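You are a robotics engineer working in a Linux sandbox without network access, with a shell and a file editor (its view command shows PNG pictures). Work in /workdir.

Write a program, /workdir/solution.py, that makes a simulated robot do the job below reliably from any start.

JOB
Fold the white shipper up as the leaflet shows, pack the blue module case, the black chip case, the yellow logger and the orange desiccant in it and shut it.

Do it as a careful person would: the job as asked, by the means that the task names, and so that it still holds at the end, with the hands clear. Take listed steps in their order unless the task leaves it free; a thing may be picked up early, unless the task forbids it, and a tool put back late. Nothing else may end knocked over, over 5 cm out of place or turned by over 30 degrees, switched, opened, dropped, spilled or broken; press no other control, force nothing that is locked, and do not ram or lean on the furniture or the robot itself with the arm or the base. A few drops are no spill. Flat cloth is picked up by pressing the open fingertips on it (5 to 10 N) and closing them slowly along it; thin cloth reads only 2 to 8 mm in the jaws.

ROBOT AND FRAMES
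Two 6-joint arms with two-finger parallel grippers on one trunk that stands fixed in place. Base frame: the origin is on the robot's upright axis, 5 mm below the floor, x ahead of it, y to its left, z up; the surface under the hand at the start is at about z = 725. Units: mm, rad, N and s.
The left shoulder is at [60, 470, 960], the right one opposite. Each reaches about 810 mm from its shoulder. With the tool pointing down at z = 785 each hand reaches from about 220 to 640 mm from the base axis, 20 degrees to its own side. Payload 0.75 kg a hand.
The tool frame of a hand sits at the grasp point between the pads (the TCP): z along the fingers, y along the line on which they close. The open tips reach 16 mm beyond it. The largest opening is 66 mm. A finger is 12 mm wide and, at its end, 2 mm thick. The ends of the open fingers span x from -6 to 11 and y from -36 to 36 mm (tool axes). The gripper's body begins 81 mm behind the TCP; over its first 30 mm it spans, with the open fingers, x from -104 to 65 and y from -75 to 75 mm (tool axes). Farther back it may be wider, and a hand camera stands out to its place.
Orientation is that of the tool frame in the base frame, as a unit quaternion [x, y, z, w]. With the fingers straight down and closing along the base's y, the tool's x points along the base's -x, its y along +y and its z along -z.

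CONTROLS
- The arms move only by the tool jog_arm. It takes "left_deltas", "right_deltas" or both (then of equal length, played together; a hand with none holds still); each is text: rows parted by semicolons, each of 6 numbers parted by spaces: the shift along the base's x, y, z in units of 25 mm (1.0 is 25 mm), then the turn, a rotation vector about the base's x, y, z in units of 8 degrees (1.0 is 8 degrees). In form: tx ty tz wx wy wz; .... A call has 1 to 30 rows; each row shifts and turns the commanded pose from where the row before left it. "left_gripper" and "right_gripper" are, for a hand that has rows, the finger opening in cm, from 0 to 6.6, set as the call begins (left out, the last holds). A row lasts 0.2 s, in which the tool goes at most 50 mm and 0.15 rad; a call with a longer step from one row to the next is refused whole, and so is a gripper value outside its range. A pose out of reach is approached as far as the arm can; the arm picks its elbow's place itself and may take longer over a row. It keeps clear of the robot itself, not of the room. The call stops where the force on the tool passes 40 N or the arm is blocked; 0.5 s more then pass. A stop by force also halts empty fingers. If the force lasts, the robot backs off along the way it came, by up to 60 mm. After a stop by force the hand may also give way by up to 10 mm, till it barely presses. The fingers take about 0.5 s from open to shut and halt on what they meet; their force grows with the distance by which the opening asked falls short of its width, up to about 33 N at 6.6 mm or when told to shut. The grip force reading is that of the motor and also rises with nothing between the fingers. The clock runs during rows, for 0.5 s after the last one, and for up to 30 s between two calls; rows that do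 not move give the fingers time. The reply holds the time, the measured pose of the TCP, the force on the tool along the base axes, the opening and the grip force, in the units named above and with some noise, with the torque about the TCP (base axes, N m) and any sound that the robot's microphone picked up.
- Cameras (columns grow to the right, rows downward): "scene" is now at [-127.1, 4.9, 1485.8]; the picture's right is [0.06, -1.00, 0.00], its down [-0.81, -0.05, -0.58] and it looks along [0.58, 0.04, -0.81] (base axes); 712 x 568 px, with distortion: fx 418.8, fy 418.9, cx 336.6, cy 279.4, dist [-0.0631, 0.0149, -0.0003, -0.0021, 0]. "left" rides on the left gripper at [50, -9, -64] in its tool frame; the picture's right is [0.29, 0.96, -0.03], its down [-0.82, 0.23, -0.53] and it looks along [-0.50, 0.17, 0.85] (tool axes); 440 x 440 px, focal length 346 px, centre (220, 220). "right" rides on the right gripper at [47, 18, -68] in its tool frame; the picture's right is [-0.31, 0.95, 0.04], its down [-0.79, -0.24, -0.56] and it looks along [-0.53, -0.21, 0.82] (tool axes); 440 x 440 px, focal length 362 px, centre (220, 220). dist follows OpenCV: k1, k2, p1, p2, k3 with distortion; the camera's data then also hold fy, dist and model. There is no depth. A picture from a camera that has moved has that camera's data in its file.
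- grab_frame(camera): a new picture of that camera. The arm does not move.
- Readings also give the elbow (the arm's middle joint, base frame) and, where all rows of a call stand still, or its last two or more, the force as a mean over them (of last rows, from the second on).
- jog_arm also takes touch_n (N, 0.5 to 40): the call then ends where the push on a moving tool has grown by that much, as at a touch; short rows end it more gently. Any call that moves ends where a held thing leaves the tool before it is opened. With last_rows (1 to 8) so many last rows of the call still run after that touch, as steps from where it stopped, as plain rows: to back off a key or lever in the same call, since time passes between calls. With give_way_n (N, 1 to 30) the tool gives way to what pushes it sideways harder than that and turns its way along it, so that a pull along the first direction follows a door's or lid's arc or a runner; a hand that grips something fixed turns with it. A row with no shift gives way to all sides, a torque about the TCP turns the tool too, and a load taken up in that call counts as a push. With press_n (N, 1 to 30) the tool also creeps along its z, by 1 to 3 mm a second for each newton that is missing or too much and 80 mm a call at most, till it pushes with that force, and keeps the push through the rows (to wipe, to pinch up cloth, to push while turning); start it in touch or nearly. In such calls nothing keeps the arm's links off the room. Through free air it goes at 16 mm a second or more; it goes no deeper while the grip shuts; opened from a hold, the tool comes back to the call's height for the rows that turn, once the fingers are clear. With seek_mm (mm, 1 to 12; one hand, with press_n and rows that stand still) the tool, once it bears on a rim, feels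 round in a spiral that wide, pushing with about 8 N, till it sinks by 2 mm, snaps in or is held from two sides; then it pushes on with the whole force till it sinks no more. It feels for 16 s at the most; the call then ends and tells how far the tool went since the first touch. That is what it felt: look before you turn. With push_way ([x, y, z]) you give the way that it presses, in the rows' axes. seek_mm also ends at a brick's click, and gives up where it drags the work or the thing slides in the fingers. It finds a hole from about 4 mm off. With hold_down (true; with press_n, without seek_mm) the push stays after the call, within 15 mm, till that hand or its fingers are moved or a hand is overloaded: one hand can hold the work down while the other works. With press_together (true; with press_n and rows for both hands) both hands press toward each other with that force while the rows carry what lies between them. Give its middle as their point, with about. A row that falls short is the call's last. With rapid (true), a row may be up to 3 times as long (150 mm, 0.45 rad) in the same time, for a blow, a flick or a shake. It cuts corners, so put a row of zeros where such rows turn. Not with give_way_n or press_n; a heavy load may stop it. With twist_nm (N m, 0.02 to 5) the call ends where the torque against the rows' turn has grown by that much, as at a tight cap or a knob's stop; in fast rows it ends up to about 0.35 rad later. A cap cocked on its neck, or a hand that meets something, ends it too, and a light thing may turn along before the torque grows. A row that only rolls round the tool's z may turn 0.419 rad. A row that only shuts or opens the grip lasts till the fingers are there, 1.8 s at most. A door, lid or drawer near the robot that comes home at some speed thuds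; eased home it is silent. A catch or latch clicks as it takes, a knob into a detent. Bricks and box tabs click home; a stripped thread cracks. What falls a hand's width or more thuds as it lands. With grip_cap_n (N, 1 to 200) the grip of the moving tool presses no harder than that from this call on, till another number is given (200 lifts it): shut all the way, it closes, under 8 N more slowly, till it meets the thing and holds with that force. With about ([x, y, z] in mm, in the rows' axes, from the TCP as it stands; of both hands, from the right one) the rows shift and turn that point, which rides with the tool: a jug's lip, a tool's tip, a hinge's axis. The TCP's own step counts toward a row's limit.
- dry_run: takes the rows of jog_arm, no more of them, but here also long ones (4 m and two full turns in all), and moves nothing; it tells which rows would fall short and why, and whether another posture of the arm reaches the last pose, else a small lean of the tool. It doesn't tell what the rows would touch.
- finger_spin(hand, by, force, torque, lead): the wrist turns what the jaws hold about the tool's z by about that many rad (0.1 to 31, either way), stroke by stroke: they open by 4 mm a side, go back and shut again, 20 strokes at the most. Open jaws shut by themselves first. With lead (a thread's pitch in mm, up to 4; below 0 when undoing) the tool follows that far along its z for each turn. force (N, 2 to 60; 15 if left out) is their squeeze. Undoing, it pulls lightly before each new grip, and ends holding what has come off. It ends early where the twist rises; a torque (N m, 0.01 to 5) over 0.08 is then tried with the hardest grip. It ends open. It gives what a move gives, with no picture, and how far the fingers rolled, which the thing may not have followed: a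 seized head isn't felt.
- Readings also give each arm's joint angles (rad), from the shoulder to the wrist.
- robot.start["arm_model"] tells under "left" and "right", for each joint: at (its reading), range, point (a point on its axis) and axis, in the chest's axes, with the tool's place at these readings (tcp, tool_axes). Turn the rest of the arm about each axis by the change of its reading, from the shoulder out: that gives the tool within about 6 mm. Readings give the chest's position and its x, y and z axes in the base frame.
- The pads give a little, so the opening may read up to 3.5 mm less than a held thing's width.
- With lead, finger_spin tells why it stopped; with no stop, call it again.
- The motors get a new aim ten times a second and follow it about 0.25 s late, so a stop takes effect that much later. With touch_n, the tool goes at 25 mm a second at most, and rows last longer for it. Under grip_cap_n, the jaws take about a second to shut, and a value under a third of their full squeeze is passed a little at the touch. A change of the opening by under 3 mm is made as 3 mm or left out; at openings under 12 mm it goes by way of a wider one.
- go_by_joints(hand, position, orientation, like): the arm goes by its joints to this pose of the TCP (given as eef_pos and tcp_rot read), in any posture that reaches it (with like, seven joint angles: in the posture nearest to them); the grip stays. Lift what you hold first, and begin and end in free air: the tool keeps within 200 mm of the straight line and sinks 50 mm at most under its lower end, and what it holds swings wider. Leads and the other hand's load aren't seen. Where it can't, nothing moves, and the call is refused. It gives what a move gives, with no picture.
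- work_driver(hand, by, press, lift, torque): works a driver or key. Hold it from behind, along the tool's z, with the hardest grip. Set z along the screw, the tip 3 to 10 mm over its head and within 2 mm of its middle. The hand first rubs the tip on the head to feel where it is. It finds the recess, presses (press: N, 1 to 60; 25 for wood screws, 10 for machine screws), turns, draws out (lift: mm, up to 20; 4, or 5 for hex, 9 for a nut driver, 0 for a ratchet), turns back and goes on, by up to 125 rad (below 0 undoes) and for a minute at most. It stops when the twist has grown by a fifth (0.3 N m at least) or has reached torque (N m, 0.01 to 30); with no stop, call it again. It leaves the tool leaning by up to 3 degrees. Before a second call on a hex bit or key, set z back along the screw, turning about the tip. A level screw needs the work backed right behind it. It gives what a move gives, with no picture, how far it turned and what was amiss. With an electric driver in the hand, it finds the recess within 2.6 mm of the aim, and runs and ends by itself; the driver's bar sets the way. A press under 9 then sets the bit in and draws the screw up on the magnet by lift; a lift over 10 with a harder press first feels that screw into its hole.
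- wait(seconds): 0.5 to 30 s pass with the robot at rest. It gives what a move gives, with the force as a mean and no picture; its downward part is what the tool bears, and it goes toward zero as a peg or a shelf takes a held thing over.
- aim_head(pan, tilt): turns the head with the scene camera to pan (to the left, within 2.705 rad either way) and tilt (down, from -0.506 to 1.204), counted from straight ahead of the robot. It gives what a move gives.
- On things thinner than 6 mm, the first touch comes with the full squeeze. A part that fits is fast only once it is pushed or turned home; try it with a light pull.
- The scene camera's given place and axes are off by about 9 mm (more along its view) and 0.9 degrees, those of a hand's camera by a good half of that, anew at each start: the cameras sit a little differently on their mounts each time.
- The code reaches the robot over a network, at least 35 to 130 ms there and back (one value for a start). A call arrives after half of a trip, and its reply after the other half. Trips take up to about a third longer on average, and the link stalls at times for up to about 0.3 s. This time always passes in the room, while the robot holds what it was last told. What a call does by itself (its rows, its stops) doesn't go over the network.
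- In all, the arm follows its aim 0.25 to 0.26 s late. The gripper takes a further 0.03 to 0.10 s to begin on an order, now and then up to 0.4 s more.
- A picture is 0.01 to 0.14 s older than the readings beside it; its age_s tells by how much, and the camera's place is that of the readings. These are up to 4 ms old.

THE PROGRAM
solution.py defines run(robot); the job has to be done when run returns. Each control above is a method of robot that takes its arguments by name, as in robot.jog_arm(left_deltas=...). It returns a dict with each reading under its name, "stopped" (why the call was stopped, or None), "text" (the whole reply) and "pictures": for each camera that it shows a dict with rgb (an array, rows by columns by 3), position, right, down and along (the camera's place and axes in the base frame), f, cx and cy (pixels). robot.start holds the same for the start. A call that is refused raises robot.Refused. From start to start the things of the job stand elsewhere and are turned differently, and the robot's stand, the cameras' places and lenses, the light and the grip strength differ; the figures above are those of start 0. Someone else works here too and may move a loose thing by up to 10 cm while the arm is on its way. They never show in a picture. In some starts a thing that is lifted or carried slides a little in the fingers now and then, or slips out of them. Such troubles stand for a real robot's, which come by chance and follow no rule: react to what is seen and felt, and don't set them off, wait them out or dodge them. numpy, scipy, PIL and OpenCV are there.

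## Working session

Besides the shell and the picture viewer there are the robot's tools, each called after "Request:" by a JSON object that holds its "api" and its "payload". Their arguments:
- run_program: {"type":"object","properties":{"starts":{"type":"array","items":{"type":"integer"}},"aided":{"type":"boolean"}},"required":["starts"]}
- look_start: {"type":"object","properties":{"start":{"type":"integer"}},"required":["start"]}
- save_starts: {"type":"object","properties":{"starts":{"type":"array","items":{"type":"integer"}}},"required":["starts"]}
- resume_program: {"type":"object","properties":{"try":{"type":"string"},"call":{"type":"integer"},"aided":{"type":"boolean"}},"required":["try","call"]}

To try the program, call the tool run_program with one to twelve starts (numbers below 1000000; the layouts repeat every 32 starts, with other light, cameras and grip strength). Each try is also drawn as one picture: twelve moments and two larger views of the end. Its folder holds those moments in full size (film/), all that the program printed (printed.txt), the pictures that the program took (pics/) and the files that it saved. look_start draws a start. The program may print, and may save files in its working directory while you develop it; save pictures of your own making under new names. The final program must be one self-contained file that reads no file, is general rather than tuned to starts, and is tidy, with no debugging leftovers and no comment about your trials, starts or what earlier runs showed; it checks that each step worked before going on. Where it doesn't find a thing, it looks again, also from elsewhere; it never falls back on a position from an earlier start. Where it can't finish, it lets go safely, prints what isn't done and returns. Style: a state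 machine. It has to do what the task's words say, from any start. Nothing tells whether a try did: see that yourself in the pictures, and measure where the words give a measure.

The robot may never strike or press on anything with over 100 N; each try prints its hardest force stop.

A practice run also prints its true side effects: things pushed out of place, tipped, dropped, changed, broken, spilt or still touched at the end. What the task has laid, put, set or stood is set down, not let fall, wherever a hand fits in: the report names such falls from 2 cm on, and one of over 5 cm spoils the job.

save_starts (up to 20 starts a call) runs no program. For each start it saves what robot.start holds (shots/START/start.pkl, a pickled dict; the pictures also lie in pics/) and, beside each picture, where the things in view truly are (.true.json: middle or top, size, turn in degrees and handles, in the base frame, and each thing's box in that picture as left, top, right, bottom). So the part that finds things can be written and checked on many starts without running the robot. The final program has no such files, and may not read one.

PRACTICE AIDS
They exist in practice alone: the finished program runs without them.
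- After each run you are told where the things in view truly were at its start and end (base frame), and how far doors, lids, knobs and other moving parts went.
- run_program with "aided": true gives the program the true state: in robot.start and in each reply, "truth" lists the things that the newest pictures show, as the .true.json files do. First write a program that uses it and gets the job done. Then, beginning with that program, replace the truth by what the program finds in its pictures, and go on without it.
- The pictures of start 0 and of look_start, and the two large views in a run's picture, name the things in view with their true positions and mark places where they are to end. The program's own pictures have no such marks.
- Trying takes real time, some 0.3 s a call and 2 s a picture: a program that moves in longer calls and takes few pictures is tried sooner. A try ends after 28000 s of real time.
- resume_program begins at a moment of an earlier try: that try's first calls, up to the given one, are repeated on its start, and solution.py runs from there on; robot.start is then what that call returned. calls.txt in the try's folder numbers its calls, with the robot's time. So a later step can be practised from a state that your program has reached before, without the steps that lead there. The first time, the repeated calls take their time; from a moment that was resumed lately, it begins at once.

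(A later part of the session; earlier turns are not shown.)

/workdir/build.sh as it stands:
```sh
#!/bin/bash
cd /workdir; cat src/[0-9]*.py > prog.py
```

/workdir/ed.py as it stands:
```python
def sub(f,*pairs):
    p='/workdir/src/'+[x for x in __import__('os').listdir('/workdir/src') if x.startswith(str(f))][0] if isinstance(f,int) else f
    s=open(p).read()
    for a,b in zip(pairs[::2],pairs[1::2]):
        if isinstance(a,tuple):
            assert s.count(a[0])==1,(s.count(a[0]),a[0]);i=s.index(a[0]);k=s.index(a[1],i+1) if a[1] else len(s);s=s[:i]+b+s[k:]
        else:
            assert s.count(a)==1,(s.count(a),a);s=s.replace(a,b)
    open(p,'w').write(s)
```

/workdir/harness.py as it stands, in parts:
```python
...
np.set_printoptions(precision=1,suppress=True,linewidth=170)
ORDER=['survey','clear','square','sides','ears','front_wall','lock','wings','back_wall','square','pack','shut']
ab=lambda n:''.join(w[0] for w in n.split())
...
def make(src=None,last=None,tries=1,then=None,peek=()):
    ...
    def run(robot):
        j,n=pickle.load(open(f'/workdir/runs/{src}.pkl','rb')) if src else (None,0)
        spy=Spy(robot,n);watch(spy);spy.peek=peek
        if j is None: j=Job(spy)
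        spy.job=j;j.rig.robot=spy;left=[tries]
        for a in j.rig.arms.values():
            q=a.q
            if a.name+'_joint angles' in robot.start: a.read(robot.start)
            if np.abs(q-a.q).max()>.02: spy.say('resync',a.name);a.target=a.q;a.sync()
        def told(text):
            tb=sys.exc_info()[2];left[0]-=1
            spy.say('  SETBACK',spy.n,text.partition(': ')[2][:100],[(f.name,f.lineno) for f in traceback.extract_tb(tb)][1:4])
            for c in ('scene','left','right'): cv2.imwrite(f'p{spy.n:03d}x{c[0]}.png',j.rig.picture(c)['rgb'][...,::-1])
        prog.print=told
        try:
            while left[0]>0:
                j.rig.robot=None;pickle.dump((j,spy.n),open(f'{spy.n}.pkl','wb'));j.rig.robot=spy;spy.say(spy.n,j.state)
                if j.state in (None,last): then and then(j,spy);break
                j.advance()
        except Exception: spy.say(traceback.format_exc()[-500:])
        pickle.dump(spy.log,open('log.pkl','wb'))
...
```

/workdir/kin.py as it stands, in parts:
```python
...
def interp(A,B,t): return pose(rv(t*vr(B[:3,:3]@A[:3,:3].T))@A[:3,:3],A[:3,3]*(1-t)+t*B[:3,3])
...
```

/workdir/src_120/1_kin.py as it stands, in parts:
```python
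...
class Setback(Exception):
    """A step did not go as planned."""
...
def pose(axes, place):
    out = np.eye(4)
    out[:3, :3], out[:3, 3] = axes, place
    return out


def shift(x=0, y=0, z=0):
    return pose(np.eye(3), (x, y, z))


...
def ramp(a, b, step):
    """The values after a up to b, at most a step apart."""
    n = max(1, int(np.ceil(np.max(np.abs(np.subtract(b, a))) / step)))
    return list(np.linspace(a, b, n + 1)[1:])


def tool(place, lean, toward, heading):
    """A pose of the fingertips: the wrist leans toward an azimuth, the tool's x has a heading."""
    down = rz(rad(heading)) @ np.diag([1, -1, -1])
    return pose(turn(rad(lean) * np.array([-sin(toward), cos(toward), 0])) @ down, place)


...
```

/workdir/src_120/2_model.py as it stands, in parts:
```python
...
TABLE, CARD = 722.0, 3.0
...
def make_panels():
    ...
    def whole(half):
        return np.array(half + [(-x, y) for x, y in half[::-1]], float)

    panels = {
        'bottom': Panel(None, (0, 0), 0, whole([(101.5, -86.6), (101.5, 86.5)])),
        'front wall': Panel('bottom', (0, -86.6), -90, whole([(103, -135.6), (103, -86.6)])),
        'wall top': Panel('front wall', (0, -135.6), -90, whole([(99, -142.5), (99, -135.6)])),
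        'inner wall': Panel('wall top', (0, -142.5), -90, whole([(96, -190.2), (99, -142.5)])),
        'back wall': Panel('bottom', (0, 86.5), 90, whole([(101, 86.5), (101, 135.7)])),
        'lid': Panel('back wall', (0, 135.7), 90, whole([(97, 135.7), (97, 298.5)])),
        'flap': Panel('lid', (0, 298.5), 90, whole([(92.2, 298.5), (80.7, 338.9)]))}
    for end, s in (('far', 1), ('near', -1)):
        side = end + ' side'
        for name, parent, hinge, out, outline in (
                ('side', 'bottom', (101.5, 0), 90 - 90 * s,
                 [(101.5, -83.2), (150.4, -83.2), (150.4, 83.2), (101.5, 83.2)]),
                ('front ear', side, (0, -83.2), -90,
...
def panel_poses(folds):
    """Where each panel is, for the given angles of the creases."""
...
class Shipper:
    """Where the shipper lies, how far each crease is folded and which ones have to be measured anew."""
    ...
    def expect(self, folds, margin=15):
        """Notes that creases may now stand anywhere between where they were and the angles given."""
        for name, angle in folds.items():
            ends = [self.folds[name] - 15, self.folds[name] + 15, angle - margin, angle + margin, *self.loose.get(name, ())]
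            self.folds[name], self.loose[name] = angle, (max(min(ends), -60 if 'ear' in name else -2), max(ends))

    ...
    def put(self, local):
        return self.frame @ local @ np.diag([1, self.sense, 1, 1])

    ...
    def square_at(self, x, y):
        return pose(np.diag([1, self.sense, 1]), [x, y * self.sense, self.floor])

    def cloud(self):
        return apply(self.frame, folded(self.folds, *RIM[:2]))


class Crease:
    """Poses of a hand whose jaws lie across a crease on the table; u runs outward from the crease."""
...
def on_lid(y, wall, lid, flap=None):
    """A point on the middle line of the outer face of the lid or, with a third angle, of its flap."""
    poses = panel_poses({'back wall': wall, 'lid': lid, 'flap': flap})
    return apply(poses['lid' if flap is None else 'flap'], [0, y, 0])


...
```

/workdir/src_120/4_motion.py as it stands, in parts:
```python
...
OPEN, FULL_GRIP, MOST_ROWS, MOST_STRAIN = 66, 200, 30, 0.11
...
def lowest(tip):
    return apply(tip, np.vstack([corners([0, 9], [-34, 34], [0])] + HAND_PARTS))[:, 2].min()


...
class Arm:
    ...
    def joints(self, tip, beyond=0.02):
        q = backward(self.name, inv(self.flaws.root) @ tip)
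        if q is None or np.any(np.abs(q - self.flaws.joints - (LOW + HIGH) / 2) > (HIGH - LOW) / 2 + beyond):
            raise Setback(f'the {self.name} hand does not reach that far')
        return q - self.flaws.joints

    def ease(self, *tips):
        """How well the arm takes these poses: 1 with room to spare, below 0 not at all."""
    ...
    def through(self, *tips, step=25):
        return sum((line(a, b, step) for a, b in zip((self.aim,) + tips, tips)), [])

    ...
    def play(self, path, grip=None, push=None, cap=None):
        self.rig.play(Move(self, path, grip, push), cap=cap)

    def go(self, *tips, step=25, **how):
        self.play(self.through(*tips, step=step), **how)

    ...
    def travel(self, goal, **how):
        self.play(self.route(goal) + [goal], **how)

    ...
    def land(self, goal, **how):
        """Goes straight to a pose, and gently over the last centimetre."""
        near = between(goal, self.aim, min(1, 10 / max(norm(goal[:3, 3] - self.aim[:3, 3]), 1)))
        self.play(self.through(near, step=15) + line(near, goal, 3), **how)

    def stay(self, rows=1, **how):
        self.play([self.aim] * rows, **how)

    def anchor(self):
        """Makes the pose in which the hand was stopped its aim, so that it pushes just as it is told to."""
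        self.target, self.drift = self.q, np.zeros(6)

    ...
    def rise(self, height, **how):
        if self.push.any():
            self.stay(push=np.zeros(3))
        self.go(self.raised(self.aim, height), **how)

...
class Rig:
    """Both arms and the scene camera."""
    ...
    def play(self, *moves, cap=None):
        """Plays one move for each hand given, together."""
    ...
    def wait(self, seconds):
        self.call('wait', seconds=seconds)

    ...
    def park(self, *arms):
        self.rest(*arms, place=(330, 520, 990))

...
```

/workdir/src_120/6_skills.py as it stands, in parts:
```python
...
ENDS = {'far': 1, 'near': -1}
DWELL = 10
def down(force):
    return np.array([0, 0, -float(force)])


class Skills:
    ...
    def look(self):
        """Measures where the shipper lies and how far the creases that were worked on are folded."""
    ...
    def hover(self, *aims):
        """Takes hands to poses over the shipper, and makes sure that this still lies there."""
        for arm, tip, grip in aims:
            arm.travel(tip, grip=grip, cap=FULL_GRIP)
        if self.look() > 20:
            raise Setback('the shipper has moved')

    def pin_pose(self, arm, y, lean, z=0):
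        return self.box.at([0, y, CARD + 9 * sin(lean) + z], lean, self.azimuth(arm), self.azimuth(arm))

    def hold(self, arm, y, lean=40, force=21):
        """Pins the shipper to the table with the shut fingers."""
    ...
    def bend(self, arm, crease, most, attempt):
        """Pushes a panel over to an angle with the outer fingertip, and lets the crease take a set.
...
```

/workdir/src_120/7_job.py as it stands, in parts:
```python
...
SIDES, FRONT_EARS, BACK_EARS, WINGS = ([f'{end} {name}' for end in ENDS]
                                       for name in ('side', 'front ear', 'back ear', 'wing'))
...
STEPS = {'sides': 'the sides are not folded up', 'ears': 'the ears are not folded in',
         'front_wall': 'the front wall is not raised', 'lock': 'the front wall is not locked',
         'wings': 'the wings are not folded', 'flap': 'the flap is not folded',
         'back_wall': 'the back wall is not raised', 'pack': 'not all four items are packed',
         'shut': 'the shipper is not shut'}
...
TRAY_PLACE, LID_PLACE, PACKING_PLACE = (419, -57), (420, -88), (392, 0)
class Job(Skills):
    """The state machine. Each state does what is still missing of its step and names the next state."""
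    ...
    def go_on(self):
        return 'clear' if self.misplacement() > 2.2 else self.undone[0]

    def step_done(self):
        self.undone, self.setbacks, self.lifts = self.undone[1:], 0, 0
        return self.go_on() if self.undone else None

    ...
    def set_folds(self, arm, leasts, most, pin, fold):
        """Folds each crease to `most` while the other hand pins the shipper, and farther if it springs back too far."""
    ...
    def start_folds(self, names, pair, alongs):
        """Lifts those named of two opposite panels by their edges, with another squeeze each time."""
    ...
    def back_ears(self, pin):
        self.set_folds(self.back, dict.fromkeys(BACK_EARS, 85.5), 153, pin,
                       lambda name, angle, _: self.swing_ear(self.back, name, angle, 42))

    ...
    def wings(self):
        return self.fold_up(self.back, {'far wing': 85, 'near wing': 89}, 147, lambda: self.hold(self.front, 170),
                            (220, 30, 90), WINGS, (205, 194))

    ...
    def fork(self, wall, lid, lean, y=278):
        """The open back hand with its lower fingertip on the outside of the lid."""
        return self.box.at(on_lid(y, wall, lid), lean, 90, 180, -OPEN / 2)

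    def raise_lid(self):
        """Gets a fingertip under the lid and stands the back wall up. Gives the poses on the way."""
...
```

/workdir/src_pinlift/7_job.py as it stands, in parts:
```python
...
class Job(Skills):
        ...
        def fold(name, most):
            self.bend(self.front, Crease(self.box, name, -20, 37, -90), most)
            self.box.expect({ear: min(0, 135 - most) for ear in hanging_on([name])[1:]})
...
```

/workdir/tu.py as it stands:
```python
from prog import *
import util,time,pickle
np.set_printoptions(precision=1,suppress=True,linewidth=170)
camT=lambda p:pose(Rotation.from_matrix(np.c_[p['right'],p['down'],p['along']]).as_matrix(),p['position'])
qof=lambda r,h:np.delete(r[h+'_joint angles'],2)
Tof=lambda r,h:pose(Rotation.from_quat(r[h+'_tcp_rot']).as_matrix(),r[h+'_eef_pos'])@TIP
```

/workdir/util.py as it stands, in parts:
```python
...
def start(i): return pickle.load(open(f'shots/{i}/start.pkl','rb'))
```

```bash
cd /workdir; cat src/4_motion.py
```

```text
# ---------------------------------------------------------------- moving

STIFFNESS = np.array([82, 225, 285, 63, 133, 10.4])
PLAY, PLAY_PER_LOAD = np.array([3, 2.5, 3, 3.3, 3.5, 3.4]) * 1e-3, 1.5e-3
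SAG = np.array([0, 2.6, 2.4, 4, 2, 0]) * 1e-3
OPEN, FULL_GRIP, MOST_ROWS, MOST_STRAIN = 66, 200, 30, 0.11
Move = namedtuple('Move', 'arm path grip push', defaults=(None, None))


def camera_pose(picture):
    axes = Rotation.from_matrix(np.c_[picture['right'], picture['down'], picture['along']])
    return pose(axes.as_matrix(), picture['position'])


def lowest(tip):
    return apply(tip, np.vstack([corners([0, 9], [-34, 34], [0])] + HAND_PARTS))[:, 2].min()


def in_short_rows(plans):
    """The arms' plans, with each row that is too long for one of them cut up for both."""
    steps = {arm: list(zip([arm.command] + plan, plan)) for arm, plan in plans.items()}
    counts = np.max([[len(line(a, b, 48, 0.145)) for a, b in pairs] for pairs in steps.values()], 0)
    return {arm: [between(a, b, (k + 1) / count) for (a, b), count in zip(pairs, counts) for k in range(count)]
            for arm, pairs in steps.items()}


class Arm:
    """An arm that is told true poses of its fingertips, and makes up for offsets, sag and friction."""

    def __init__(self, rig, name, reply):
        self.rig, self.name = rig, name
        self.flaws, self.drift, self.strayed = Flaws(), np.zeros(6), False
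        self.read(reply)
        self.command, self.target, self.push = self.reading, self.q, np.zeros(3)
        self.mount = inv(self.reading @ TIP) @ camera_pose(reply['pictures'][name])

    def read(self, reply):
        get = lambda key: reply[f'{self.name}_{key}']
        self.q, self.width = np.delete(get('joint angles'), 2), get('gripper_width')
        self.load = norm(get('ft_force'))
        self.reading = pose(Rotation.from_quat(get('tcp_rot')).as_matrix(), get('eef_pos'))

    def sync(self):
        """Gives the arm an absolute pose, so that the one to which the rows add up is known."""
        self.command, self.strayed = self.reading, False
        self.rig.call('go_by_joints', hand=self.name, position=self.command[:3, 3].tolist(),
                      orientation=Rotation.from_matrix(self.command[:3, :3]).as_quat().tolist(),
                      like=np.insert(self.q, 2, 0).tolist())

    def slacken(self):
        """Starts afresh from where the arm stands, with no push."""
        self.target, self.push = self.q, np.zeros(3)
        self.sync()

    def tip_at(self, q):
        return self.flaws.root @ forward(self.name, q + self.flaws.joints)

    @property
    def tip(self):
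        return self.tip_at(self.q)

    @property
    def aim(self):
        return self.tip_at(self.target)

    def joints(self, tip, beyond=0.02):
        q = backward(self.name, inv(self.flaws.root) @ tip)
        if q is None or np.any(np.abs(q - self.flaws.joints - (LOW + HIGH) / 2) > (HIGH - LOW) / 2 + beyond):
            raise Setback(f'the {self.name} hand does not reach that far')
        return q - self.flaws.joints

    def ease(self, *tips):
        """How well the arm takes these poses: 1 with room to spare, below 0 not at all."""
        margins = [1]
        for tip in tips:
            try:
                q = self.joints(tip, np.inf)
            except Setback:
                return -9
            hand = np.vstack([apply(t, np.vstack(HAND_PARTS)) for t in (tip, forward(self.name, q))])
            margins += [(q[2] - 0.45) / 0.35, (q[4] - 0.18) / 0.25, *(HIGH - q) / 0.12, *(q - LOW) / 0.12,
                        np.maximum(hand[:, 0] - 197, hand[:, 2] - 870).min() / 10]
        return min(margins)

    def parts(self, slack):
        """The corners of convex pieces that enclose the arm, the fingers first."""
        joints = apply(self.flaws.root, chain(self.name, self.q + self.flaws.joints)[0])
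        return ([padded(apply(self.tip, part), slack) for part in hand_parts(self.width)]
                + [padded(joints[k:k + 2], 35 + slack) for k in (1, 2)])

    def commands(self, path, push):
        """The poses to ask for on a path along which the push grows or fades to the one given."""
        joints = np.array([self.target] + [self.joints(tip) for tip in path])
        pushes = np.linspace(self.push, self.push if push is None else push, len(joints))
        commands = []
        for k, (q, force) in enumerate(zip(joints, pushes)):
            before = max(k - 1, 0)
            for change in (joints[before + 1:before + 4] - joints[before])[::-1]:
                self.drift = np.where(np.abs(change) > 0.002, np.sign(change), self.drift)
            points, axes, tip = chain(self.name, q)
            load = weight_torques(points, axes, tip)
            strain = np.cross(axes, tip[:3, 3] - points) @ force / 1000 / STIFFNESS
            lead = ((PLAY + PLAY_PER_LOAD * np.abs(load)) * self.drift - SAG * load
                    + strain / max(1, np.abs(strain).max() / MOST_STRAIN))
            asked = (q + lead).clip(LOW + 0.004, HIGH - 0.004)
            commands.append(forward(self.name, np.maximum(asked, [-9, -9, 0.35, -9, 0.05, -9])) @ inv(TIP))
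        self.target, self.push = joints[-1], pushes[-1]
        return commands

    def rows(self, commands):
        steps = [np.r_[(b - a)[:3, 3] / 25, deg(turn_between(a, b)) / 8]
                 for a, b in zip([self.command] + commands, commands)]
        self.command = commands[-1]
        return '; '.join(' '.join(f'{value:.5f}' for value in step) for step in steps)

    def raised(self, tip, height):
        """A pose higher up, and nearer to the shoulder where the arm would have to stretch for it."""
        wrist = apply(inv(self.flaws.root) @ tip, [0, 0, -HAND]) - shoulder(self.name)
        excess = norm(wrist + [0, 0, max(height, 0)]) - max(norm(wrist), 590)
        return shift(*-1.1 * max(excess, 0) * unit(wrist[:2]), max(height, 0)) @ tip

    def through(self, *tips, step=25):
        return sum((line(a, b, step) for a, b in zip((self.aim,) + tips, tips)), [])

    def swing(self, origin, goal):
        """A path by the joints, raised where it would sink below the line between its ends."""
        start, end = self.joints(origin), self.joints(goal)
        floors = lowest(origin), lowest(goal)

        def at(t):
            tip = self.tip_at(start + t * (end - start))
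            return self.raised(tip, np.interp(t, (0, 1), floors) - lowest(tip))

        times = np.linspace(0, 1, 31)
        tips = [at(t) for t in times]
        rows = np.cumsum([0] + [max(norm(b[:3, 3] - a[:3, 3]) / 36, norm(turn_between(a, b)) / 0.115, 0.01)
                                for a, b in zip(tips, tips[1:])])
        return [at(t) for t in np.interp(ramp(0, max(rows[-1] - 0.4, 0), 1), rows, times)] + [goal]

    def play(self, path, grip=None, push=None, cap=None):
        self.rig.play(Move(self, path, grip, push), cap=cap)

    def go(self, *tips, step=25, **how):
        self.play(self.through(*tips, step=step), **how)

    def route(self, goal):
        """A path that rises, swings over and sinks, high enough to clear what stands on the table."""
        for height in range(0, 260, 20):
            ends = [self.raised(tip, TABLE + height - lowest(tip)) for tip in (self.aim, goal)]
            path = self.swing(*ends)
            gaps = [hand_gap(tip, self.width, self.rig.obstacles) for tip in [self.aim, goal] + path]
            if min(gaps[2:]) >= min(20, *gaps[:2]) - 1:
                break
        return line(self.aim, ends[0], 25) + path + line(ends[1], goal, 25)

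    def travel(self, goal, **how):
        self.play(self.route(goal) + [goal], **how)

    def carry(self, goal, load):
        """Takes a load to above a pose, and no higher than the things in the way call for."""
        path = [self.aim] + self.swing(self.aim, goal)
        needs = [next((z for z in range(12, 260, 5)
                       if hand_gap(self.raised(tip, z), self.width, self.rig.obstacles, load) > 16), 260) for tip in path]
        needs = maximum_filter1d(needs, 3)
        heights = np.minimum(np.maximum.accumulate(needs), np.maximum.accumulate(needs[::-1])[::-1])
        self.go(*map(self.raised, path, heights), step=38)

    def land(self, goal, **how):
        """Goes straight to a pose, and gently over the last centimetre."""
        near = between(goal, self.aim, min(1, 10 / max(norm(goal[:3, 3] - self.aim[:3, 3]), 1)))
        self.play(self.through(near, step=15) + line(near, goal, 3), **how)

    def stay(self, rows=1, **how):
        self.play([self.aim] * rows, **how)

    def anchor(self):
        """Makes the pose in which the hand was stopped its aim, so that it pushes just as it is told to."""
        self.target, self.drift = self.q, np.zeros(6)

    def press(self, force):
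        """Bears on what the hand is about to touch, with a force that counts from where that stops it."""
        self.stay(3, push=0.6 * force)
        stopped = shift(z=(self.tip - self.aim)[2, 3]) @ self.aim
        for share in (0.7, 0.85, 1):
            self.play([stopped] * 2, push=share * force)
            if self.load > 28:
                return

    def rise(self, height, **how):
        if self.push.any():
            self.stay(push=np.zeros(3))
        self.go(self.raised(self.aim, height), **how)

    def view(self, slack=1):
        picture = self.rig.picture(self.name)
        self.q = backward(self.name, camera_pose(picture) @ inv(self.mount))
        return View(picture, self.tip @ self.mount @ self.flaws.seat, self.parts(slack)[:2])


class Rig:
    """Both arms and the scene camera."""

    def __init__(self, robot):
        self.robot, self.head, self.clicks, self.obstacles = robot, np.eye(4), 0, np.zeros((1, 3))
        self.arms = {name: Arm(self, name, robot.start) for name in SIDE}

    def call(self, control, **arguments):
        """Uses a control. Gives the row in which something slid off the fingers, if that ended the call."""
        try:
            reply = getattr(self.robot, control)(**arguments)
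        except self.robot.Refused as refusal:
            raise Setback(str(refusal)) from refusal
        for arm in self.arms.values():
            arm.read(reply)
        lines = reply['text'].splitlines()
        self.clicks += sum(text.count('click') for text in lines if text.startswith('heard'))
        shortfalls = re.findall(r'(\w+) hand out of reach.*short by ([\d.]+) mm and ([\d.]+) rad', reply['text'])
        for name, distance, angle in shortfalls:
            self.arms[name].strayed = True
            if float(distance) > 8 or float(angle) > 0.1:
                raise Setback(f'the {name} hand falls short')
        trouble = reply['stopped'] or ''
        if trouble and 'left the tool' not in trouble:
            raise Setback(trouble)
        return trouble and int([*re.findall(r'row (\d+)', trouble), MOST_ROWS][0])

    def play(self, *moves, cap=None):
        """Plays one move for each hand given, together."""
        changes = [norm(move.push - move.arm.push) for move in moves if move.push is not None]
        count = max([len(move.path) for move in moves] + [int(change / 6) + 1 for change in changes])
        plans = in_short_rows({arm: arm.commands(path + path[-1:] * (count - len(path)), push)
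                               for arm, path, _, push in moves})
        settings = {f'{move.arm.name}_gripper': float(np.clip(move.grip, 0, OPEN)) / 10
                    for move in moves if move.grip is not None}
        if cap:
            settings['grip_cap_n'] = cap
        for _ in range(20):
            row = self.call('jog_arm', **settings,
                            **{f'{arm.name}_deltas': arm.rows(plan[:MOST_ROWS]) for arm, plan in plans.items()})
            plans = self.resumed(plans, row) if row else {arm: plan[MOST_ROWS:] for arm, plan in plans.items()}
            if not any(plans.values()):
                return
        raise Setback('the move keeps being stopped')

    def resumed(self, plans, row):
        """A stop slackens both arms. Gives the plans that take them back and go on from that row."""
        count = max(map(len, plans.values()))
        plans = {arm: plans.get(arm, [arm.command] * count)[min(row, count) - 1:] for arm in self.arms.values()}
        for arm in plans:
            arm.sync()
        return {arm: [between(arm.command, plan[0], t) for t in (0.2, 0.4, 0.6, 0.8)] + plan
                for arm, plan in plans.items()}

    def wait(self, seconds):
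        self.call('wait', seconds=seconds)

    def picture(self, camera):
        return self.robot.grab_frame(camera=camera)['pictures'][camera]

    def scene(self):
        picture = self.picture('scene')
        parts = [part for arm in self.arms.values() for part in arm.parts(5)]
        return View(picture, camera_pose(picture) @ self.head, parts + PLATFORM)

    def rest(self, *arms, place=(350, 340, 900)):
        """Takes hands to their own sides."""
        moves = []
        for arm in arms or self.arms.values():
            goal = tool(np.multiply(place, [1, SIDE[arm.name], 1]), 0, 0, 150 * SIDE[arm.name])
            if arm.push.any():
                arm.rise(80)
            if not np.allclose(arm.aim, goal, atol=0.1):
                moves.append(Move(arm, arm.route(goal), OPEN))
        if moves:
            self.play(*moves, cap=FULL_GRIP)
        for move in moves:
            if move.arm.strayed:
                move.arm.sync()

    def park(self, *arms):
        self.rest(*arms, place=(330, 520, 990))

    def let_go(self):
        """After a setback: loosens the grips, lifts the hands clear and parks them."""
        for arm in sorted(self.arms.values(), key=lambda arm: -lowest(arm.tip)):
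            for step in (lambda: arm.stay(grip=arm.width + 14 * (arm.width > 1)),
                         lambda: arm.rise(TABLE + 130 - lowest(arm.tip), step=12), arm.stay):
                with suppress(Setback):
                    arm.slacken()
                    step()
        self.park()
```

```bash
cd /workdir; export OMP_NUM_THREADS=1 OPENBLAS_NUM_THREADS=1; grep -n "^def tool" -A8 src/1_kin.py; grep -n "^LOW\|^HIGH\|^HAND\|^PLATFORM" src/*.py; grep -n "^def hand_parts" -A14 src/1_kin.py; grep -n "^def search_shipper" -A62 src/3_vision.py; grep -n "def easiest" -A12 src/5_plan.py; head -30 mock.py | cut -c1-200
```

```text
94:def tool(place, lean, toward, heading):
95-    """A pose of the fingertips: the wrist leans toward an azimuth, the tool's x has a heading."""
96-    down = rz(rad(heading)) @ np.diag([1, -1, -1])
97-    return pose(turn(rad(lean) * np.array([-sin(toward), cos(toward), 0])) @ down, place)
98-
99-
100-def corners(*spans):
101-    return np.array(list(itertools.product(*spans)), float)
102-
src/1_kin.py:109:LOW = np.array([-3.054, -1.815, 0.035, -3.054, -1.832, -3.054])
src/1_kin.py:110:HIGH = np.array([3.054, 1.2217, 3.106, 3.054, 2.199, 3.054])
src/1_kin.py:113:HAND_PARTS = [corners([-38, 16], [-75, 75], [-115, -88]), corners([15, 65], [-28, 28], [-110, -78]),
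src/1_kin.py:115:PLATFORM = [corners([120, 176], [y, y + 150], [795, 835]) for y in range(-600, 600, 150)]
166:def hand_parts(width):
167-    """The corners of convex pieces that enclose a hand, the fingers first."""
168-    return [(FINGER + [0, width / 2, 0]) * [1, s, 1] for s in (1, -1)] + HAND_PARTS
169-
170-
171-def padded(part, by):
172-    return (part[:, None] + corners(*[[-by, by]] * 3)).reshape(-1, 3)
173-
174-
175-def hand_gap(tip, width, points, load=()):
176-    """About how far a hand, with the boxes that it holds, stays from the nearest of the points."""
177-    p = apply(inv(tip), points)
178-    x, y, z = p[:, 0], np.abs(p[:, 1]) - width / 2, p[:, 2]
179-    fingers = np.max([z, -88 - z, -y, 0.9 * y + 0.41 * z - 1, x + 0.19 * z - 9, 0.35 * z - 0.93 * x - 1], 0)
180-    boxes = [np.maximum(part.min(0) - p, p - part.max(0)).max(1) for part in [*HAND_PARTS, *load]]
139:def search_shipper(view, frame, folds, span=None, yaws=around(42, 6), only=NAMES):
140-    """Looks for the shipper round a place: roughly over a span, if one is given, and then finely."""
141-    seen = inv(view.camera) @ frame
142-    if span:
143-        seen = view.best(seen @ slides(around(span[0], 14), around(span[1], 14), yaws),
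144-                         view.edges(seen, folds, only), 14)
145-    seen = view.best(seen @ slides(around(16, 4), around(16, 4), around(6, 1)), view.edges(seen, folds, only), 5)
146-    return fit_shipper(view, view.camera @ seen, folds, only=only)[0]
147-
148-
149-def find_fold(view, frame, folds, name, limits, only):
150-    """The angle of one crease at which the borders of the panels given lie best on edges."""
151-    angles = np.arange(*limits, 2.0)
152-    found, shown = np.transpose([view.support(inv(view.camera) @ frame, {**folds, name: angle}, only, 1.2, 4)
153-                                 for angle in angles])
154-    return angles[np.argmax((found - 0.3 * shown) / (shown.max() + 12) - np.abs(angles - folds[name]) / 600)]
155-
156-
157-def measure_shipper(view, frame, folds, limits):
158-    """The share of its borders that lie on edges, the shipper's place and its folds, each within its limits."""
159-    loose, folds = [name for name in NAMES if name in limits], dict(folds)
160-    for k, name in enumerate(loose):
161-        known = [panel for panel in hanging_on([name]) if panel not in hanging_on(loose[k + 1:])]
162-        folds[name] = find_fold(view, frame, folds, name, limits[name], known + [PANELS[name].parent])
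163-    frame, folds = fit_shipper(view, frame, folds, loose)
164-    found, shown = view.support(inv(view.camera) @ frame, folds)
165-    return found / max(shown, 50), frame, folds
166-
167-
168-def lid_is_down(view, frame):
169-    """Whether only the table shows just above the far rim."""
170-    band = apply(inv(view.camera) @ frame, corners([97], range(-200, 261, 5), [68]))
171-    gray = view.gray[view.cells(view.pixels(band))]
172-    return np.sum(gray > 1.17 * np.percentile(gray, 35)) < 3
173-
174-
175-def settle(view, seen, edges, spread, reaches):
176-    """Refines the pose of an outline in a camera's frame in all six directions."""
177-    x = np.zeros(6)
178-    for reach in reaches:
179-        distances = view.misfit(nudge(x * spread) @ seen, edges, reach)
180-        x = solve(lambda x: distances(nudge(x * spread) @ seen), x, reach / 4)
181-    return nudge(x * spread) @ seen
182-
183-
184-def settle_scene(view, frame):
185-    seen = inv(view.camera) @ frame
186-    return settle(view, seen, view.edges(seen, {}), HEAD_SPREAD, (5, 3, 2))
187-
188-
189-def find_blank(view):
190-    """The flat blank's frame, from a picture of the whole table, or None."""
191-    first = search_shipper(view, shift(410, 0, TABLE), {}, (170, 280), np.arange(0, 360, 6))
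192-    second = search_shipper(view, first @ pose(rz(np.pi), [0, 146, 0]), {}, (28, 56), around(6, 6))
193-    found, shown = np.transpose([view.support(settle_scene(view, frame), {}) for frame in (first, second)])
194-    best = found.argmax()
195-    if found[best] < max(100, 0.6 * shown[best]):
196-        return None
197-    frame = (first, second)[best]
198-    return frame @ np.diag([np.sign(frame[0, 0]), 1, 1, 1])
199-
200-
201-def find_camera(view, frame):
26:def easiest(options, least=-0.3):
27-    """Of (ease, choice) pairs in order of preference, the first choice that is about as easy as any."""
28-    options = list(options)
29-    most = max(ease for ease, _ in options)
30-    if most < least:
31-        raise Setback('no hand reaches it')
32-    return next(choice for ease, choice in options if ease >= min(most - 0.05, 0.6))
33-
34-
35-def item_pose(place, yaw):
36-    return pose(rz(rad(yaw)), place)
37-
38-
"""offline kinematic check: mock.py first last [starts...]"""
from tu import *
import prog,sys,traceback,harness
from multiprocessing import Pool
class Refused(Exception): pass
def edgepts(P): return np.vstack([np.linspace(a,b,5) for a,b in itertools.combinations(P,2)])
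class Mock:
    Refused=Refused
    def __init__(s,i): s.start=util.start(i);s.T={h:Tof(s.start,h)@inv(TIP) for h in SIDE};s.w=dict.fromkeys(SIDE,66);s.worst={};s.rows=0;s.held=0
    def note(s,k,v):
        if v<s.worst.get(k,(1e9,))[0]: s.worst[k]=(round(v,2 if abs(v)<1 else None),[f.lineno for f in traceback.extract_stack() if f.filename.endswith('prog.py')][:2])
    def reply(s):
        r=dict(text='',stopped=None)
        for h,a in s.job.rig.arms.items(): r.update({h+'_joint angles':np.insert(a.target,2,0),h+'_gripper_width':s.w[h],h+'_ft_force':[0,0,0],h+'_eef_pos':s.T[h][:3,3],h+'_tcp_rot':Rotation.from_matr
        return r
    def go_by_joints(s,**k): return s.reply()
    def wait(s,seconds): s.rows+=seconds*5;return s.reply()
    def jog_arm(s,**k):
        for h in SIDE:
            if h+'_gripper' in k: s.w[h]=max(k[h+'_gripper']*10,s.held if k.get('grip_cap_n')==20 else 0)
            if h+'_deltas' in k:
                R=np.array([r.split() for r in k[h+'_deltas'].split(';')],float);s.note('row',min(1-norm(R[:,:3],axis=1).max()/2,1-rad(norm(R[:,3:],axis=1).max()*8)/.15))
        s.rows+=len(R)+3;return s.reply()
def one(i):
    m=Mock(i%32);j=m.job=Job(m);t=util.truth(i%32);w=t['white shipper'];rng=np.random.default_rng(i);z=w['centre'][2]-1.5;out=[]
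    B=pose(rz(rad(w['yaw'])),[*w['centre'][:2],z]);B=B@np.diag([np.sign(B[0,0]),1,1,1])
    I={n:Item(n,np.r_[t[n]['centre'][:2],z],t[n]['yaw'],np.array(t[n]['size'][:2])) for n in ITEMS}
    fl={h:Flaws(joints=rad(rng.normal(0,[1,.4,.3,3,1.2,1.8]))) for h in SIDE}
    m.aim_head=lambda **k:m.reply();j.rig.scene=lambda:None;prog.search_shipper=lambda *a:0;prog.lid_is_down=lambda *a:1;prog.find_blank=lambda v:B;prog.find_camera=lambda *a:0;prog.find_fingers=lambd
    for a in j.rig.arms.values(): a.view=lambda **k:None
```

```bash
cd /workdir; export OMP_NUM_THREADS=1 OPENBLAS_NUM_THREADS=1; sed -n 112,114p src/1_kin.py; cat > t1.py <<'E'
from tu import *
np.set_printoptions(precision=1,suppress=True,linewidth=170)
r=Rig(type('R',(),dict(start=util.start(0))));arm=r.arms['left']
b=Shipper(shift(0,0,720));b.frame=b.square_at(420,-88)
def at(name,place,lid,a,s,back=0,tilt=0):
    P=panel_poses({'back wall':lid,name:a})[name]
    return b.put(P@pose([[-s,0,0],[0,0,-1],[0,-s,0]],[*place,1.5])@shift(z=-back))
for name,x in (('far wing',119),('near wing',-119)):
  for s in (1,-1):
    for lid in (25,35,45,55):
        T=[at(name,(x,255),lid,0,s,60)]+[at(name,(x,255),lid,a,s) for a in (0,30,60,90,110,125)]
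        print(name,s,lid,np.array([arm.ease(t) for t in T]),'low',min(lowest(t) for t in T).round()-720,arm.joints(T[1],9)[3:],arm.joints(T[-1],9)[3:])
for s in (1,-1):
  for lid in (5,15,28,40):
    T=[at('flap',(0,312),lid,20,s,60)]+[at('flap',(0,312),lid,a,s) for a in (20,50,80,100,115,130)]
    print('flap',s,lid,np.array([arm.ease(t) for t in T]),'low',min(lowest(t) for t in T).round()-720)
E
python3 t1.py
```

```text
                    corners([-32, 20], [5, 26], [-80])])
HAND_PARTS = [corners([-38, 16], [-75, 75], [-115, -88]), corners([15, 65], [-28, 28], [-110, -78]),
              corners([-42, 25], [-25, 25], [-236, -100]), corners([-106, -40], [-25, 25], [-165, -110])]
far wing 1 25 [1 1 1 1 1 1 1] low 42.0 [ 1.4  1.1 -0.7] [ 1.5  1.1 -2.9]
far wing 1 35 [1 1 1 1 1 1 1] low 70.0 [ 1.2  1.  -0.4] [ 1.2  0.9 -2.6]
far wing 1 45 [1 1 1 1 1 1 1] low 97.0 [ 0.9  1.  -0.1] [ 0.9  0.9 -2.3]
far wing 1 55 [1 1 1 1 1 1 1] low 120.0 [0.6 1.  0.2] [ 0.6  1.  -1.9]
far wing -1 25 [1 1 1 1 1 1 1] low 40.0 [1.4 1.1 2.5] [1.5 1.1 0.2]
far wing -1 35 [1 1 1 1 1 1 1] low 70.0 [1.2 1.  2.7] [1.2 0.9 0.5]
far wing -1 45 [0.2 0.1 1.  1.  1.  1.  1. ] low 97.0 [0.9 1.  3. ] [0.9 0.9 0.8]
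far wing -1 55 [1 1 1 1 1 1 1] low 120.0 [ 0.6  1.  -2.9] [0.6 1.  1.2]
near wing 1 25 [1 1 1 1 1 1 1] low 40.0 [ 2.   1.1 -1.4] [1.8 1.  1. ]
near wing 1 35 [1 1 1 1 1 1 1] low 70.0 [ 1.8  0.8 -1.1] [1.7 0.8 1.3]
near wing 1 45 [1 1 1 1 1 1 1] low 97.0 [ 1.5  0.6 -0.6] [1.3 0.6 1.8]
near wing 1 55 [1 1 1 1 1 1 1] low 120.0 [0.9 0.5 0.1] [0.8 0.6 2.4]
near wing -1 25 [-0.2 -0.2  0.8  1.   1.   1.   1. ] low 42.0 [2.  1.1 1.8] [ 1.8  1.  -2.2]
near wing -1 35 [ 1.  -0.2  1.  -0.   1.   1.   1. ] low 70.0 [1.8 0.8 2.1] [ 1.7  0.8 -1.9]
near wing -1 45 [ 1.   1.  -0.6  1.   1.   1.   1. ] low 97.0 [1.5 0.6 2.6] [ 1.3  0.6 -1.4]
near wing -1 55 [0.9 0.1 1.  1.  1.  1.  1. ] low 120.0 [ 0.9  0.5 -3. ] [ 0.8  0.6 -0.8]
flap 1 5 [1 1 1 1 1 1 1] low -5.0
flap 1 15 [1.  1.  1.  1.  1.  1.  0.3] low 36.0
flap 1 28 [ 1.   1.   1.   1.   1.   0.6 -9. ] low 70.0
flap 1 40 [ 1.   1.   1.   1.  -0.5 -9.  -9. ] low 82.0
flap -1 5 [1 1 1 1 1 1 1] low -5.0
flap -1 15 [ 1.   1.  -0.3  1.   1.   1.   0.3] low 36.0
flap -1 28 [ 1.   1.   1.   1.   1.   0.6 -9. ] low 70.0
flap -1 40 [ 0.3  0.   1.   1.  -0.5 -9.  -9. ] low 82.0
```

```bash
cd /workdir; export OMP_NUM_THREADS=1 OPENBLAS_NUM_THREADS=1; python3 - <<'E'
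from ed import sub
sub(6,'''    def hold_ridge(self):''','''    @contextmanager
    def pinned(self, arm, *where):
        self.hold(arm, *where)
        yield
        self.rig.rest()

    @contextmanager
    def pinned_ridge(self):
        self.hold_ridge()
        yield
        self.rig.rest()

    @contextmanager
    def pinned_lid(self):
        """Pins the raised lid to the table for a while. The empty tray rocks up, and is eased down again."""
        arm, box = self.front, self.box

        def at(share, z=0):
            place = on_lid(170, share * box.folds['back wall'], share * box.folds['lid'])
            return self.pin_pose(arm, place[1], 40, place[2] + z)

        self.hover((arm, at(1, 60), 0))
        arc = [at(1, 15)] + [at(share) for share in np.linspace(1, 0, 14)]
        arm.play(arm.through(arc[0], step=15) + arc)
        arm.stay(3, push=down(10))
        arm.anchor()
        arm.stay(2, push=down(21))
        yield
        arm.stay(push=down(0))
        arm.play(arc[::-1])
        arm.rise(45)
        self.rig.park()

    def hold_ridge(self):''','''    def swing_ear(''','''    def twist(self, arm, name, place, most):
        """Takes a panel of the raised lid by its faces and turns it about its crease."""
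        box, start, rest = self.box, self.box.folds[name], most - 62

        def at(angle, gap=0):
            folds = {**box.folds, name: angle}
            folds['back wall'] = min(folds['back wall'], 138 - folds['lid'] - folds['flap'])
            return box.put(panel_poses(folds)[name] @ tool([*place, CARD / 2], 90, 90, 180) @ shift(z=-gap))

        arm.travel(at(start, 65), grip=46)
        arm.land(at(start))
        arm.stay(2, grip=0)
        box.expect({name: rest}, margin=30)
        arm.play([at(angle) for angle in ramp(start, most, 7)])
        self.rig.wait(DWELL)
        arm.play([at(angle) for angle in ramp(most, rest, 7)])
        arm.stay(grip=30)
        arm.go(at(rest, 65), step=12)

    def swing_ear(''')
sub(7,"""         'wings': 'the wings are not folded', 'flap': 'the flap is not folded',
         'back_wall': 'the back wall is not raised', 'pack'""","""         'back_wall': 'the back wall is not raised', 'wings': 'the wings are not folded',
         'flap': 'the flap is not folded', 'pack'""",
("            if not short:\n                return self.rig.rest()","    def start_folds"),"""            if not short:
                return
            if attempt == 3:
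                raise Setback(' and '.join(short) + ' will not stay folded')
            with pin():
                for name in short:
                    if attempt and lacks[name] < 12:
                        mosts[name] += 3 + lacks[name]
                    fold(name, mosts[name], attempt)
                self.rig.rest(arm)
            self.look()

""","150, lambda: self.hold(self.back, 25)","150, lambda: self.pinned(self.back, 25)",
"136, lambda: self.hold(self.back, 25)","136, lambda: self.pinned(self.back, 25)",
"lambda: self.hold(self.front, -25, lean=22, force=16)","lambda: self.pinned(self.front, -25, 22, 16)",
("    def wings(self):","    def fork("),"",
("        start = (max(5, wall","    def plan_slots"),'''        start = (max(0.6, wall + 0.77 * lid - 5), 0, np.interp(wall, (0, 30), (52, 60)))
        under, middle = (max(20, start[0]), 1, 59), (max(40, start[0]), 10, 60)
        self.back.travel(shift(z=70) @ self.fork(*start, 370), grip=OPEN)
        self.back.land(self.fork(*start, 370))
        self.box.expect({'back wall': 35, 'lid': 2})
        self.back.play(self.back.through(self.fork(*start, 320), self.fork(*under, 316), self.fork(*under), step=10)
                       + [self.fork(*a) for a in ramp(under, middle, 3) + ramp(middle, (90, 15, 43), 2.5)])

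    def back_wall(self):
        arm, box = self.back, self.box
        if box.folds['back wall'] + box.folds['lid'] < 8:
            if box.folds['flap'] < 14:
                return self.start_folds(['flap'], ['front wall', 'flap'], [0])
            box.expect({name: box.folds[name] for name in BACK_EARS}, margin=25)
            self.look()
            self.back_ears(self.pinned_ridge)
        with self.pinned_ridge():
            self.raise_lid()
            self.rig.wait(4)
            arm.play([self.fork(*a) for a in ramp((90, 15, 43), (40, 10, 60), 3) + ramp((40, 10, 60), (20, 1, 58), 3)])
            arm.go(self.fork(20, 1, 58, 380))
            self.rig.obstacles = box.cloud()
        self.rig.park()
        self.look()
        if box.folds['back wall'] < 18:
            raise Setback('the back wall does not come up')
        return self.step_done()

    def twist_up(self, places, most):
        if self.lifts == 3:
            self.lifts = 0
            raise Setback(' and '.join(places) + ' will not come up')
        self.lifts += 1
        with self.pinned_ridge():
            for name, place in places.items():
                self.twist(self.back, name, place, most)
        self.box.expect({name: self.box.folds[name] for name in ('back wall', 'lid', 'flap')})
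        self.rig.park()
        self.look()
        return self.go_on()

    def wings(self):
        flat = {name: (4 + 121 * ENDS[name.split()[0]], 252) for name in WINGS if self.box.folds[name] < 24}
        if flat:
            return self.twist_up(flat, 112)
        self.set_folds(self.back, {'far wing': 85, 'near wing': 89}, 147, self.pinned_lid,
                       lambda name, *how: self.bend(self.back, Crease(self.box, name, 220, 30, 90), *how))
        return self.step_done()

    def flap(self):
        if self.box.folds['flap'] < 54:
            return self.twist_up({'flap': (0, 313)}, 120 + 5 * self.lifts)
        self.place = self.box.square_at(*PACKING_PLACE)
        return self.step_done()

''')
E
grep -n "^def sub" -A14 ed.py | head -20; sed -i "s/'lock','wings','back_wall','square','pack'/'lock','back_wall','wings','flap','square','pack'/" harness.py; sed -n 60,90p harness.py | cut -c1-200; cat sol.sh; ls runs/119_start91/*.pkl | grep -v "look\|item" | xargs -n1 basename | tr '\n' ' '; grep -n "def start_folds\|def fork\|def plan_slots" src/7_job.py
```

```text
1:def sub(f,*pairs):
2-    p='/workdir/src/'+[x for x in __import__('os').listdir('/workdir/src') if x.startswith(str(f))][0] if isinstance(f,int) else f
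3-    s=open(p).read()
4-    for a,b in zip(pairs[::2],pairs[1::2]):
5-        if isinstance(a,tuple):
6-            assert s.count(a[0])==1,(s.count(a[0]),a[0]);i=s.index(a[0]);k=s.index(a[1],i+1) if a[1] else len(s);s=s[:i]+b+s[k:]
7-        else:
8-            assert s.count(a)==1,(s.count(a),a);s=s.replace(a,b)
9-    open(p,'w').write(s)
            if np.abs(q-a.q).max()>.02: spy.say('resync',a.name);a.target=a.q;a.sync()
        def told(text):
            tb=sys.exc_info()[2];left[0]-=1
            spy.say('  SETBACK',spy.n,text.partition(': ')[2][:100],[(f.name,f.lineno) for f in traceback.extract_tb(tb)][1:4])
            for c in ('scene','left','right'): cv2.imwrite(f'p{spy.n:03d}x{c[0]}.png',j.rig.picture(c)['rgb'][...,::-1])
        prog.print=told
        try:
            while left[0]>0:
                j.rig.robot=None;pickle.dump((j,spy.n),open(f'{spy.n}.pkl','wb'));j.rig.robot=spy;spy.say(spy.n,j.state)
                if j.state in (None,last): then and then(j,spy);break
                j.advance()
        except Exception: spy.say(traceback.format_exc()[-500:])
        pickle.dump(spy.log,open('log.pkl','wb'))
    return run
#!/bin/bash
# sol.sh "first,last,src,tries,ex.fn" : write the dev solution.py
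cd /workdir; ./build.sh; printf "import sys; sys.path.insert(0,'/workdir')\nimport harness,ex\nrun=harness.make($1)\n" > solution.py
0.pkl 111.pkl 128.pkl 144.pkl 167.pkl 183.pkl 205.pkl 253.pkl 269.pkl 285.pkl 300.pkl 343.pkl 345.pkl 365.pkl 381.pkl 400.pkl 416.pkl 432.pkl 448.pkl 450.pkl 470.pkl 490.pkl 57.pkl log.pkl 167:    def start_folds(self, names, pair, alongs):
309:    def fork(self, wall, lid, lean, y=278):
371:    def plan_slots(self):
```

```bash
cd /workdir; export OMP_NUM_THREADS=1 OPENBLAS_NUM_THREADS=1; python3 - <<'E'
from ed import sub
sub('harness.py',"        spy.job=j;j.rig.robot=spy;left=[tries]\n","        spy.job=j;j.rig.robot=spy;left=[tries];j.undone=[s for s in STEPS if s in j.undone]\n        for k,v in Job(spy).__dict__.items() if 'pictures' in robot.start and 'left' in robot.start['pictures'] and 'right' in robot.start['pictures'] else (): j.__dict__.setdefault(k,v)\n        if j.state in STEPS: j.state=j.undone[0]\n")
E
sed -n 30,70p mock.py | cut -c1-260; grep -n "pk'" harness.py | cut -c150-500; ./sol.sh "'119_start91/365',None,1,None,('scene','twist','pinned_lid','raise_lid')"
```

```text
    for a in j.rig.arms.values(): a.view=lambda **k:None
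    def fi(v,n,*a): m.held=I[n].size[1]*(a[-1]<1);return I[n]
    prog.shows_at=lambda *a:True;prog.find_item=fi;prog.is_bare=lambda v,p,h:all(np.abs(item_cloud(it)-p)[:,:2].max(1).min()>h+8 for it in I.values())
    def look(): j.box.loose={};j.rig.obstacles=j.box.cloud();m.held=0;return 0
    j.look=look;tr=j.transfer;play=j.rig.play
    def transfer(n,g,*a):
        r=tr(n,g,*a);I[n]=I[n]._replace(place=g[0][:3,3],yaw=0);m.held=0
        if len(g)>1: out.append(n[:3])
        return r
    j.transfer=transfer
    def play2(*moves,cap=None):
        A=j.rig.arms;P={h:[a.aim] for h,a in A.items()};P.update({v.arm.name:v.path for v in moves});play(*moves,cap=cap)
        for h,o in (('left','right'),('right','left')): m.note('cmd',hand_gap(A[h].command@TIP,m.w[h],apply(A[o].aim,np.vstack([edgepts(p) for p in hand_parts(m.w[o])]))))
        for k in range(0,max(map(len,P.values())),2):
            T={h:p[min(k,len(p)-1)] for h,p in P.items()}
            if norm(T['left'][:3,3]-T['right'][:3,3])<350: m.note('arms',hand_gap(T['left'],m.w['left'],apply(T['right'],np.vstack([edgepts(p) for p in hand_parts(m.w['right'])]))))
            for v in moves:
                h=v.arm.name;q=v.arm.joints(T[h]);H=np.vstack([apply(x,np.vstack(HAND_PARTS)) for x in (T[h],forward(h,q))])
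                m.note('body',np.maximum(H[:,0]-197,H[:,2]-870).min());m.note('q5',q[4]);m.note('q3',q[2]);m.note('lim',min(*(HIGH-q),*(q-LOW)))
    j.rig.play=play2
    try:
        while (n:=j.state): j.state=getattr(j,n)();out+=["%d,%d"%tuple(j.place[:2,3])]*(n=="survey")
    except Setback as e: out.append(('SETBACK',n,str(e),[f.lineno for f in traceback.extract_tb(e.__traceback__) if f.filename.endswith('prog.py')][:4]))
    except Exception: out.append(traceback.format_exc()[-400:])
    lim=dict(cmd=-99,row=.03,arms=5,body=-2,q5=.12,q3=.5,lim=0)
    return ' '.join(map(str,[i,*out,*[f'{k}:{v[0]}@{v[1]}'.replace(' ','') for k,v in m.worst.items() if v[0]<lim[k]]]))
if __name__=='__main__':
    with Pool(2) as p:
        for o in p.imap(one,list(map(int,sys.argv[1:])) or range(32)): print(o,flush=True)
(n,s.job.box.sense)]['now'] if tname(n,s.job.box.sense) in s.now else '-' for n in s.peek if n in NAMES])
```

```bash
cd /workdir; export OMP_NUM_THREADS=1 OPENBLAS_NUM_THREADS=1; ./sol.sh "'119_start91/365','pack',1,None,('scene','twist','pinned_lid','raise_lid','back wall','lid','far wing','near wing','flap')"; python3 mock.py 1 2 3 10 | cut -c1-200
```

```text
1 419,-57
2 419,-57 blu yel
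3 419,-57 yel ora
10 419,57
```

Request:
{"api": "resume_program", "payload": {"try": "119_start91", "call": 365, "aided": true}}

```text
start 91: the program ran to its end; ended at 1178 s after 144 calls; force stops 0; side effects: none; picture: runs/120_start91/film.png
truly, at the start (base frame, mm): white shipper middle [399.0, 141.0, 720.0], turned 143.0 degrees; blue module case middle [477.0, 390.0, 727.0], turned 20.0 degrees; white shipper inside top [398.0, 139.0, 722.0], turned 143.0 degrees; black chip case middle [350.0, 388.0, 727.0], turned -94.0 degrees; yellow logger middle [456.0, -342.0, 728.0], turned -169.0 degrees; orange desiccant middle [302.0, -281.0, 729.0], turned -94.0 degrees; white shipper lid middle [270.0, -33.0, 720.0], turned to -0.0 degrees (shut 90.0, open 0.0); white shipper left lid wing middle [361.0, -105.0, 720.0], turned to 0.0 degrees (shut 90.0, open 0.0); white shipper lid flap middle [209.0, -115.0, 720.0], turned to 0.0 degrees (shut 90.0, open 0.0); white shipper back wall middle [333.0, 52.0, 720.0], turned to -0.0 degrees (shut 90.0, open 0.0); white shipper left back ear middle [434.0, -23.0, 720.0], turned to 0.0 degrees (shut 90.0, open 0.0); white shipper right back ear middle [232.0, 127.0, 720.0], turned to 0.0 degrees (shut 90.0, open 0.0); white shipper inner wall middle [499.0, 274.0, 720.0], turned to -0.0 degrees (shut 90.0, open 0.0); white shipper wall top middle [483.0, 252.0, 720.0], turned to -0.0 degrees (shut 90.0, open 0.0); white shipper front wall middle [466.0, 230.0, 720.0], turned to -0.0 degrees (shut 90.0, open 0.0); white shipper right front ear middle [366.0, 306.0, 720.0], turned to -0.0 degrees (shut 90.0, open 0.0)
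truly, at the end (base frame, mm): white shipper middle [412.0, 78.0, 762.0], turned -177.0 degrees; blue module case middle [407.0, 492.0, 727.0], turned 31.0 degrees; white shipper inside top [412.0, 76.0, 763.0], turned -177.0 degrees; black chip case middle [529.0, 433.0, 727.0], turned -150.0 degrees; yellow logger middle [423.0, -459.0, 728.0], turned -179.0 degrees; orange desiccant middle [544.0, -430.0, 729.0], turned -93.0 degrees; white shipper lid flap middle [427.0, -229.0, 720.0], turned to 0.7 degrees (shut 90.0, open 0.0); white shipper front wall middle [409.0, 142.0, 826.0], turned to 89.4 degrees (shut 90.0, open 0.0); white shipper wall top middle [410.0, 128.0, 845.0], turned to 89.3 degrees (shut 90.0, open 0.0)
truly, parts that move: white shipper lid turns from 90 (shut) to 0 (open) degrees: -0 at the start, -16.3 to 12.6 on the way, -4.5 at the end; white shipper left lid wing turns from 90 (shut) to 0 (open) degrees: 0 at the start, 0 to 145.7 on the way, 86.7 at the end; white shipper lid flap turns from 90 (shut) to 0 (open) degrees: 0 at the start, -16.5 to 43 on the way, 0.7 at the end; white shipper back wall turns from 90 (shut) to 0 (open) degrees: -0 at the start, -0.2 to 90.5 on the way, 32.5 at the end; white shipper left back ear turns from 90 (shut) to 0 (open) degrees: 0 at the start, -13.2 to 146.9 on the way, 86.8 at the end; white shipper right back ear turns from 90 (shut) to 0 (open) degrees: 0 at the start, -27.9 to 147.1 on the way, 86.9 at the end; white shipper inner wall turns from 90 (shut) to 0 (open) degrees: -0 at the start, -0 to 121.3 on the way, 89.8 at the end; white shipper wall top turns from 90 (shut) to 0 (open) degrees: -0 at the start, -0.5 to 90.6 on the way, 89.3 at the end
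```

```bash
cd /workdir; ls runs | tail -1; cat runs/120*/out.txt | tr '\n' ';' | sed 's/  */ /g' | cut -c1-2500
```

```text
120_start91
365 back_wall; look 381 f=20/23;381 back_wall; look 382 fbe=87 nbe=86; pk 392 -0 0 0 0 23; pk 394 -0 0 0 0 23; pk 396 - 12 0 0 23; pk 398 90 13 0 0 23; look 406 bw=30 l=1;406 wings; pk 416 - -2 0 - 23; pk 418 - -2 0 - 23; pk 420 - -2 0 - 23; pk 422 - -1 108 - -15; pk 425 31 -3 52 - -4; pk 427 31 -3 52 - -4; pk 429 31 -3 52 - -4; pk 431 31 -3 - 0 -4; pk 433 31 -3 - 0 -4; pk 435 32 -2 - -1 -4; pk 437 39 -15 - 105 -16; pk 440 37 -9 - 50 -4; pk 442 36 -7 - 50 -4; pk 444 36 -7 - 50 -4; look 449 bw=32 l=-3 f=-4/-4 fw=49 nw=51;449 wings; pk 453 33 -4 52 50 -1; pk 455 33 0 52 50 1; pk 457 33 0 52 50 1; pk 477 34 -0 87 91 1; pk 479 32 -5 87 91 1; pk 482 - - - - 1; look 483 fw=85 nw=54; pk 487 32 -5 87 91 1; pk 489 32 0 87 91 1; pk 491 32 0 87 91 1; pk 500 32 -1 87 91 1; pk 502 32 -4 87 91 1; pk 505 - - - - 1; look 506 0.10 [-0.3 11.1] nw=88; SETBACK 506 the shipper does not look as it should [('wings', 1810), ('set_folds', 1614), ('look2', 35)];
```

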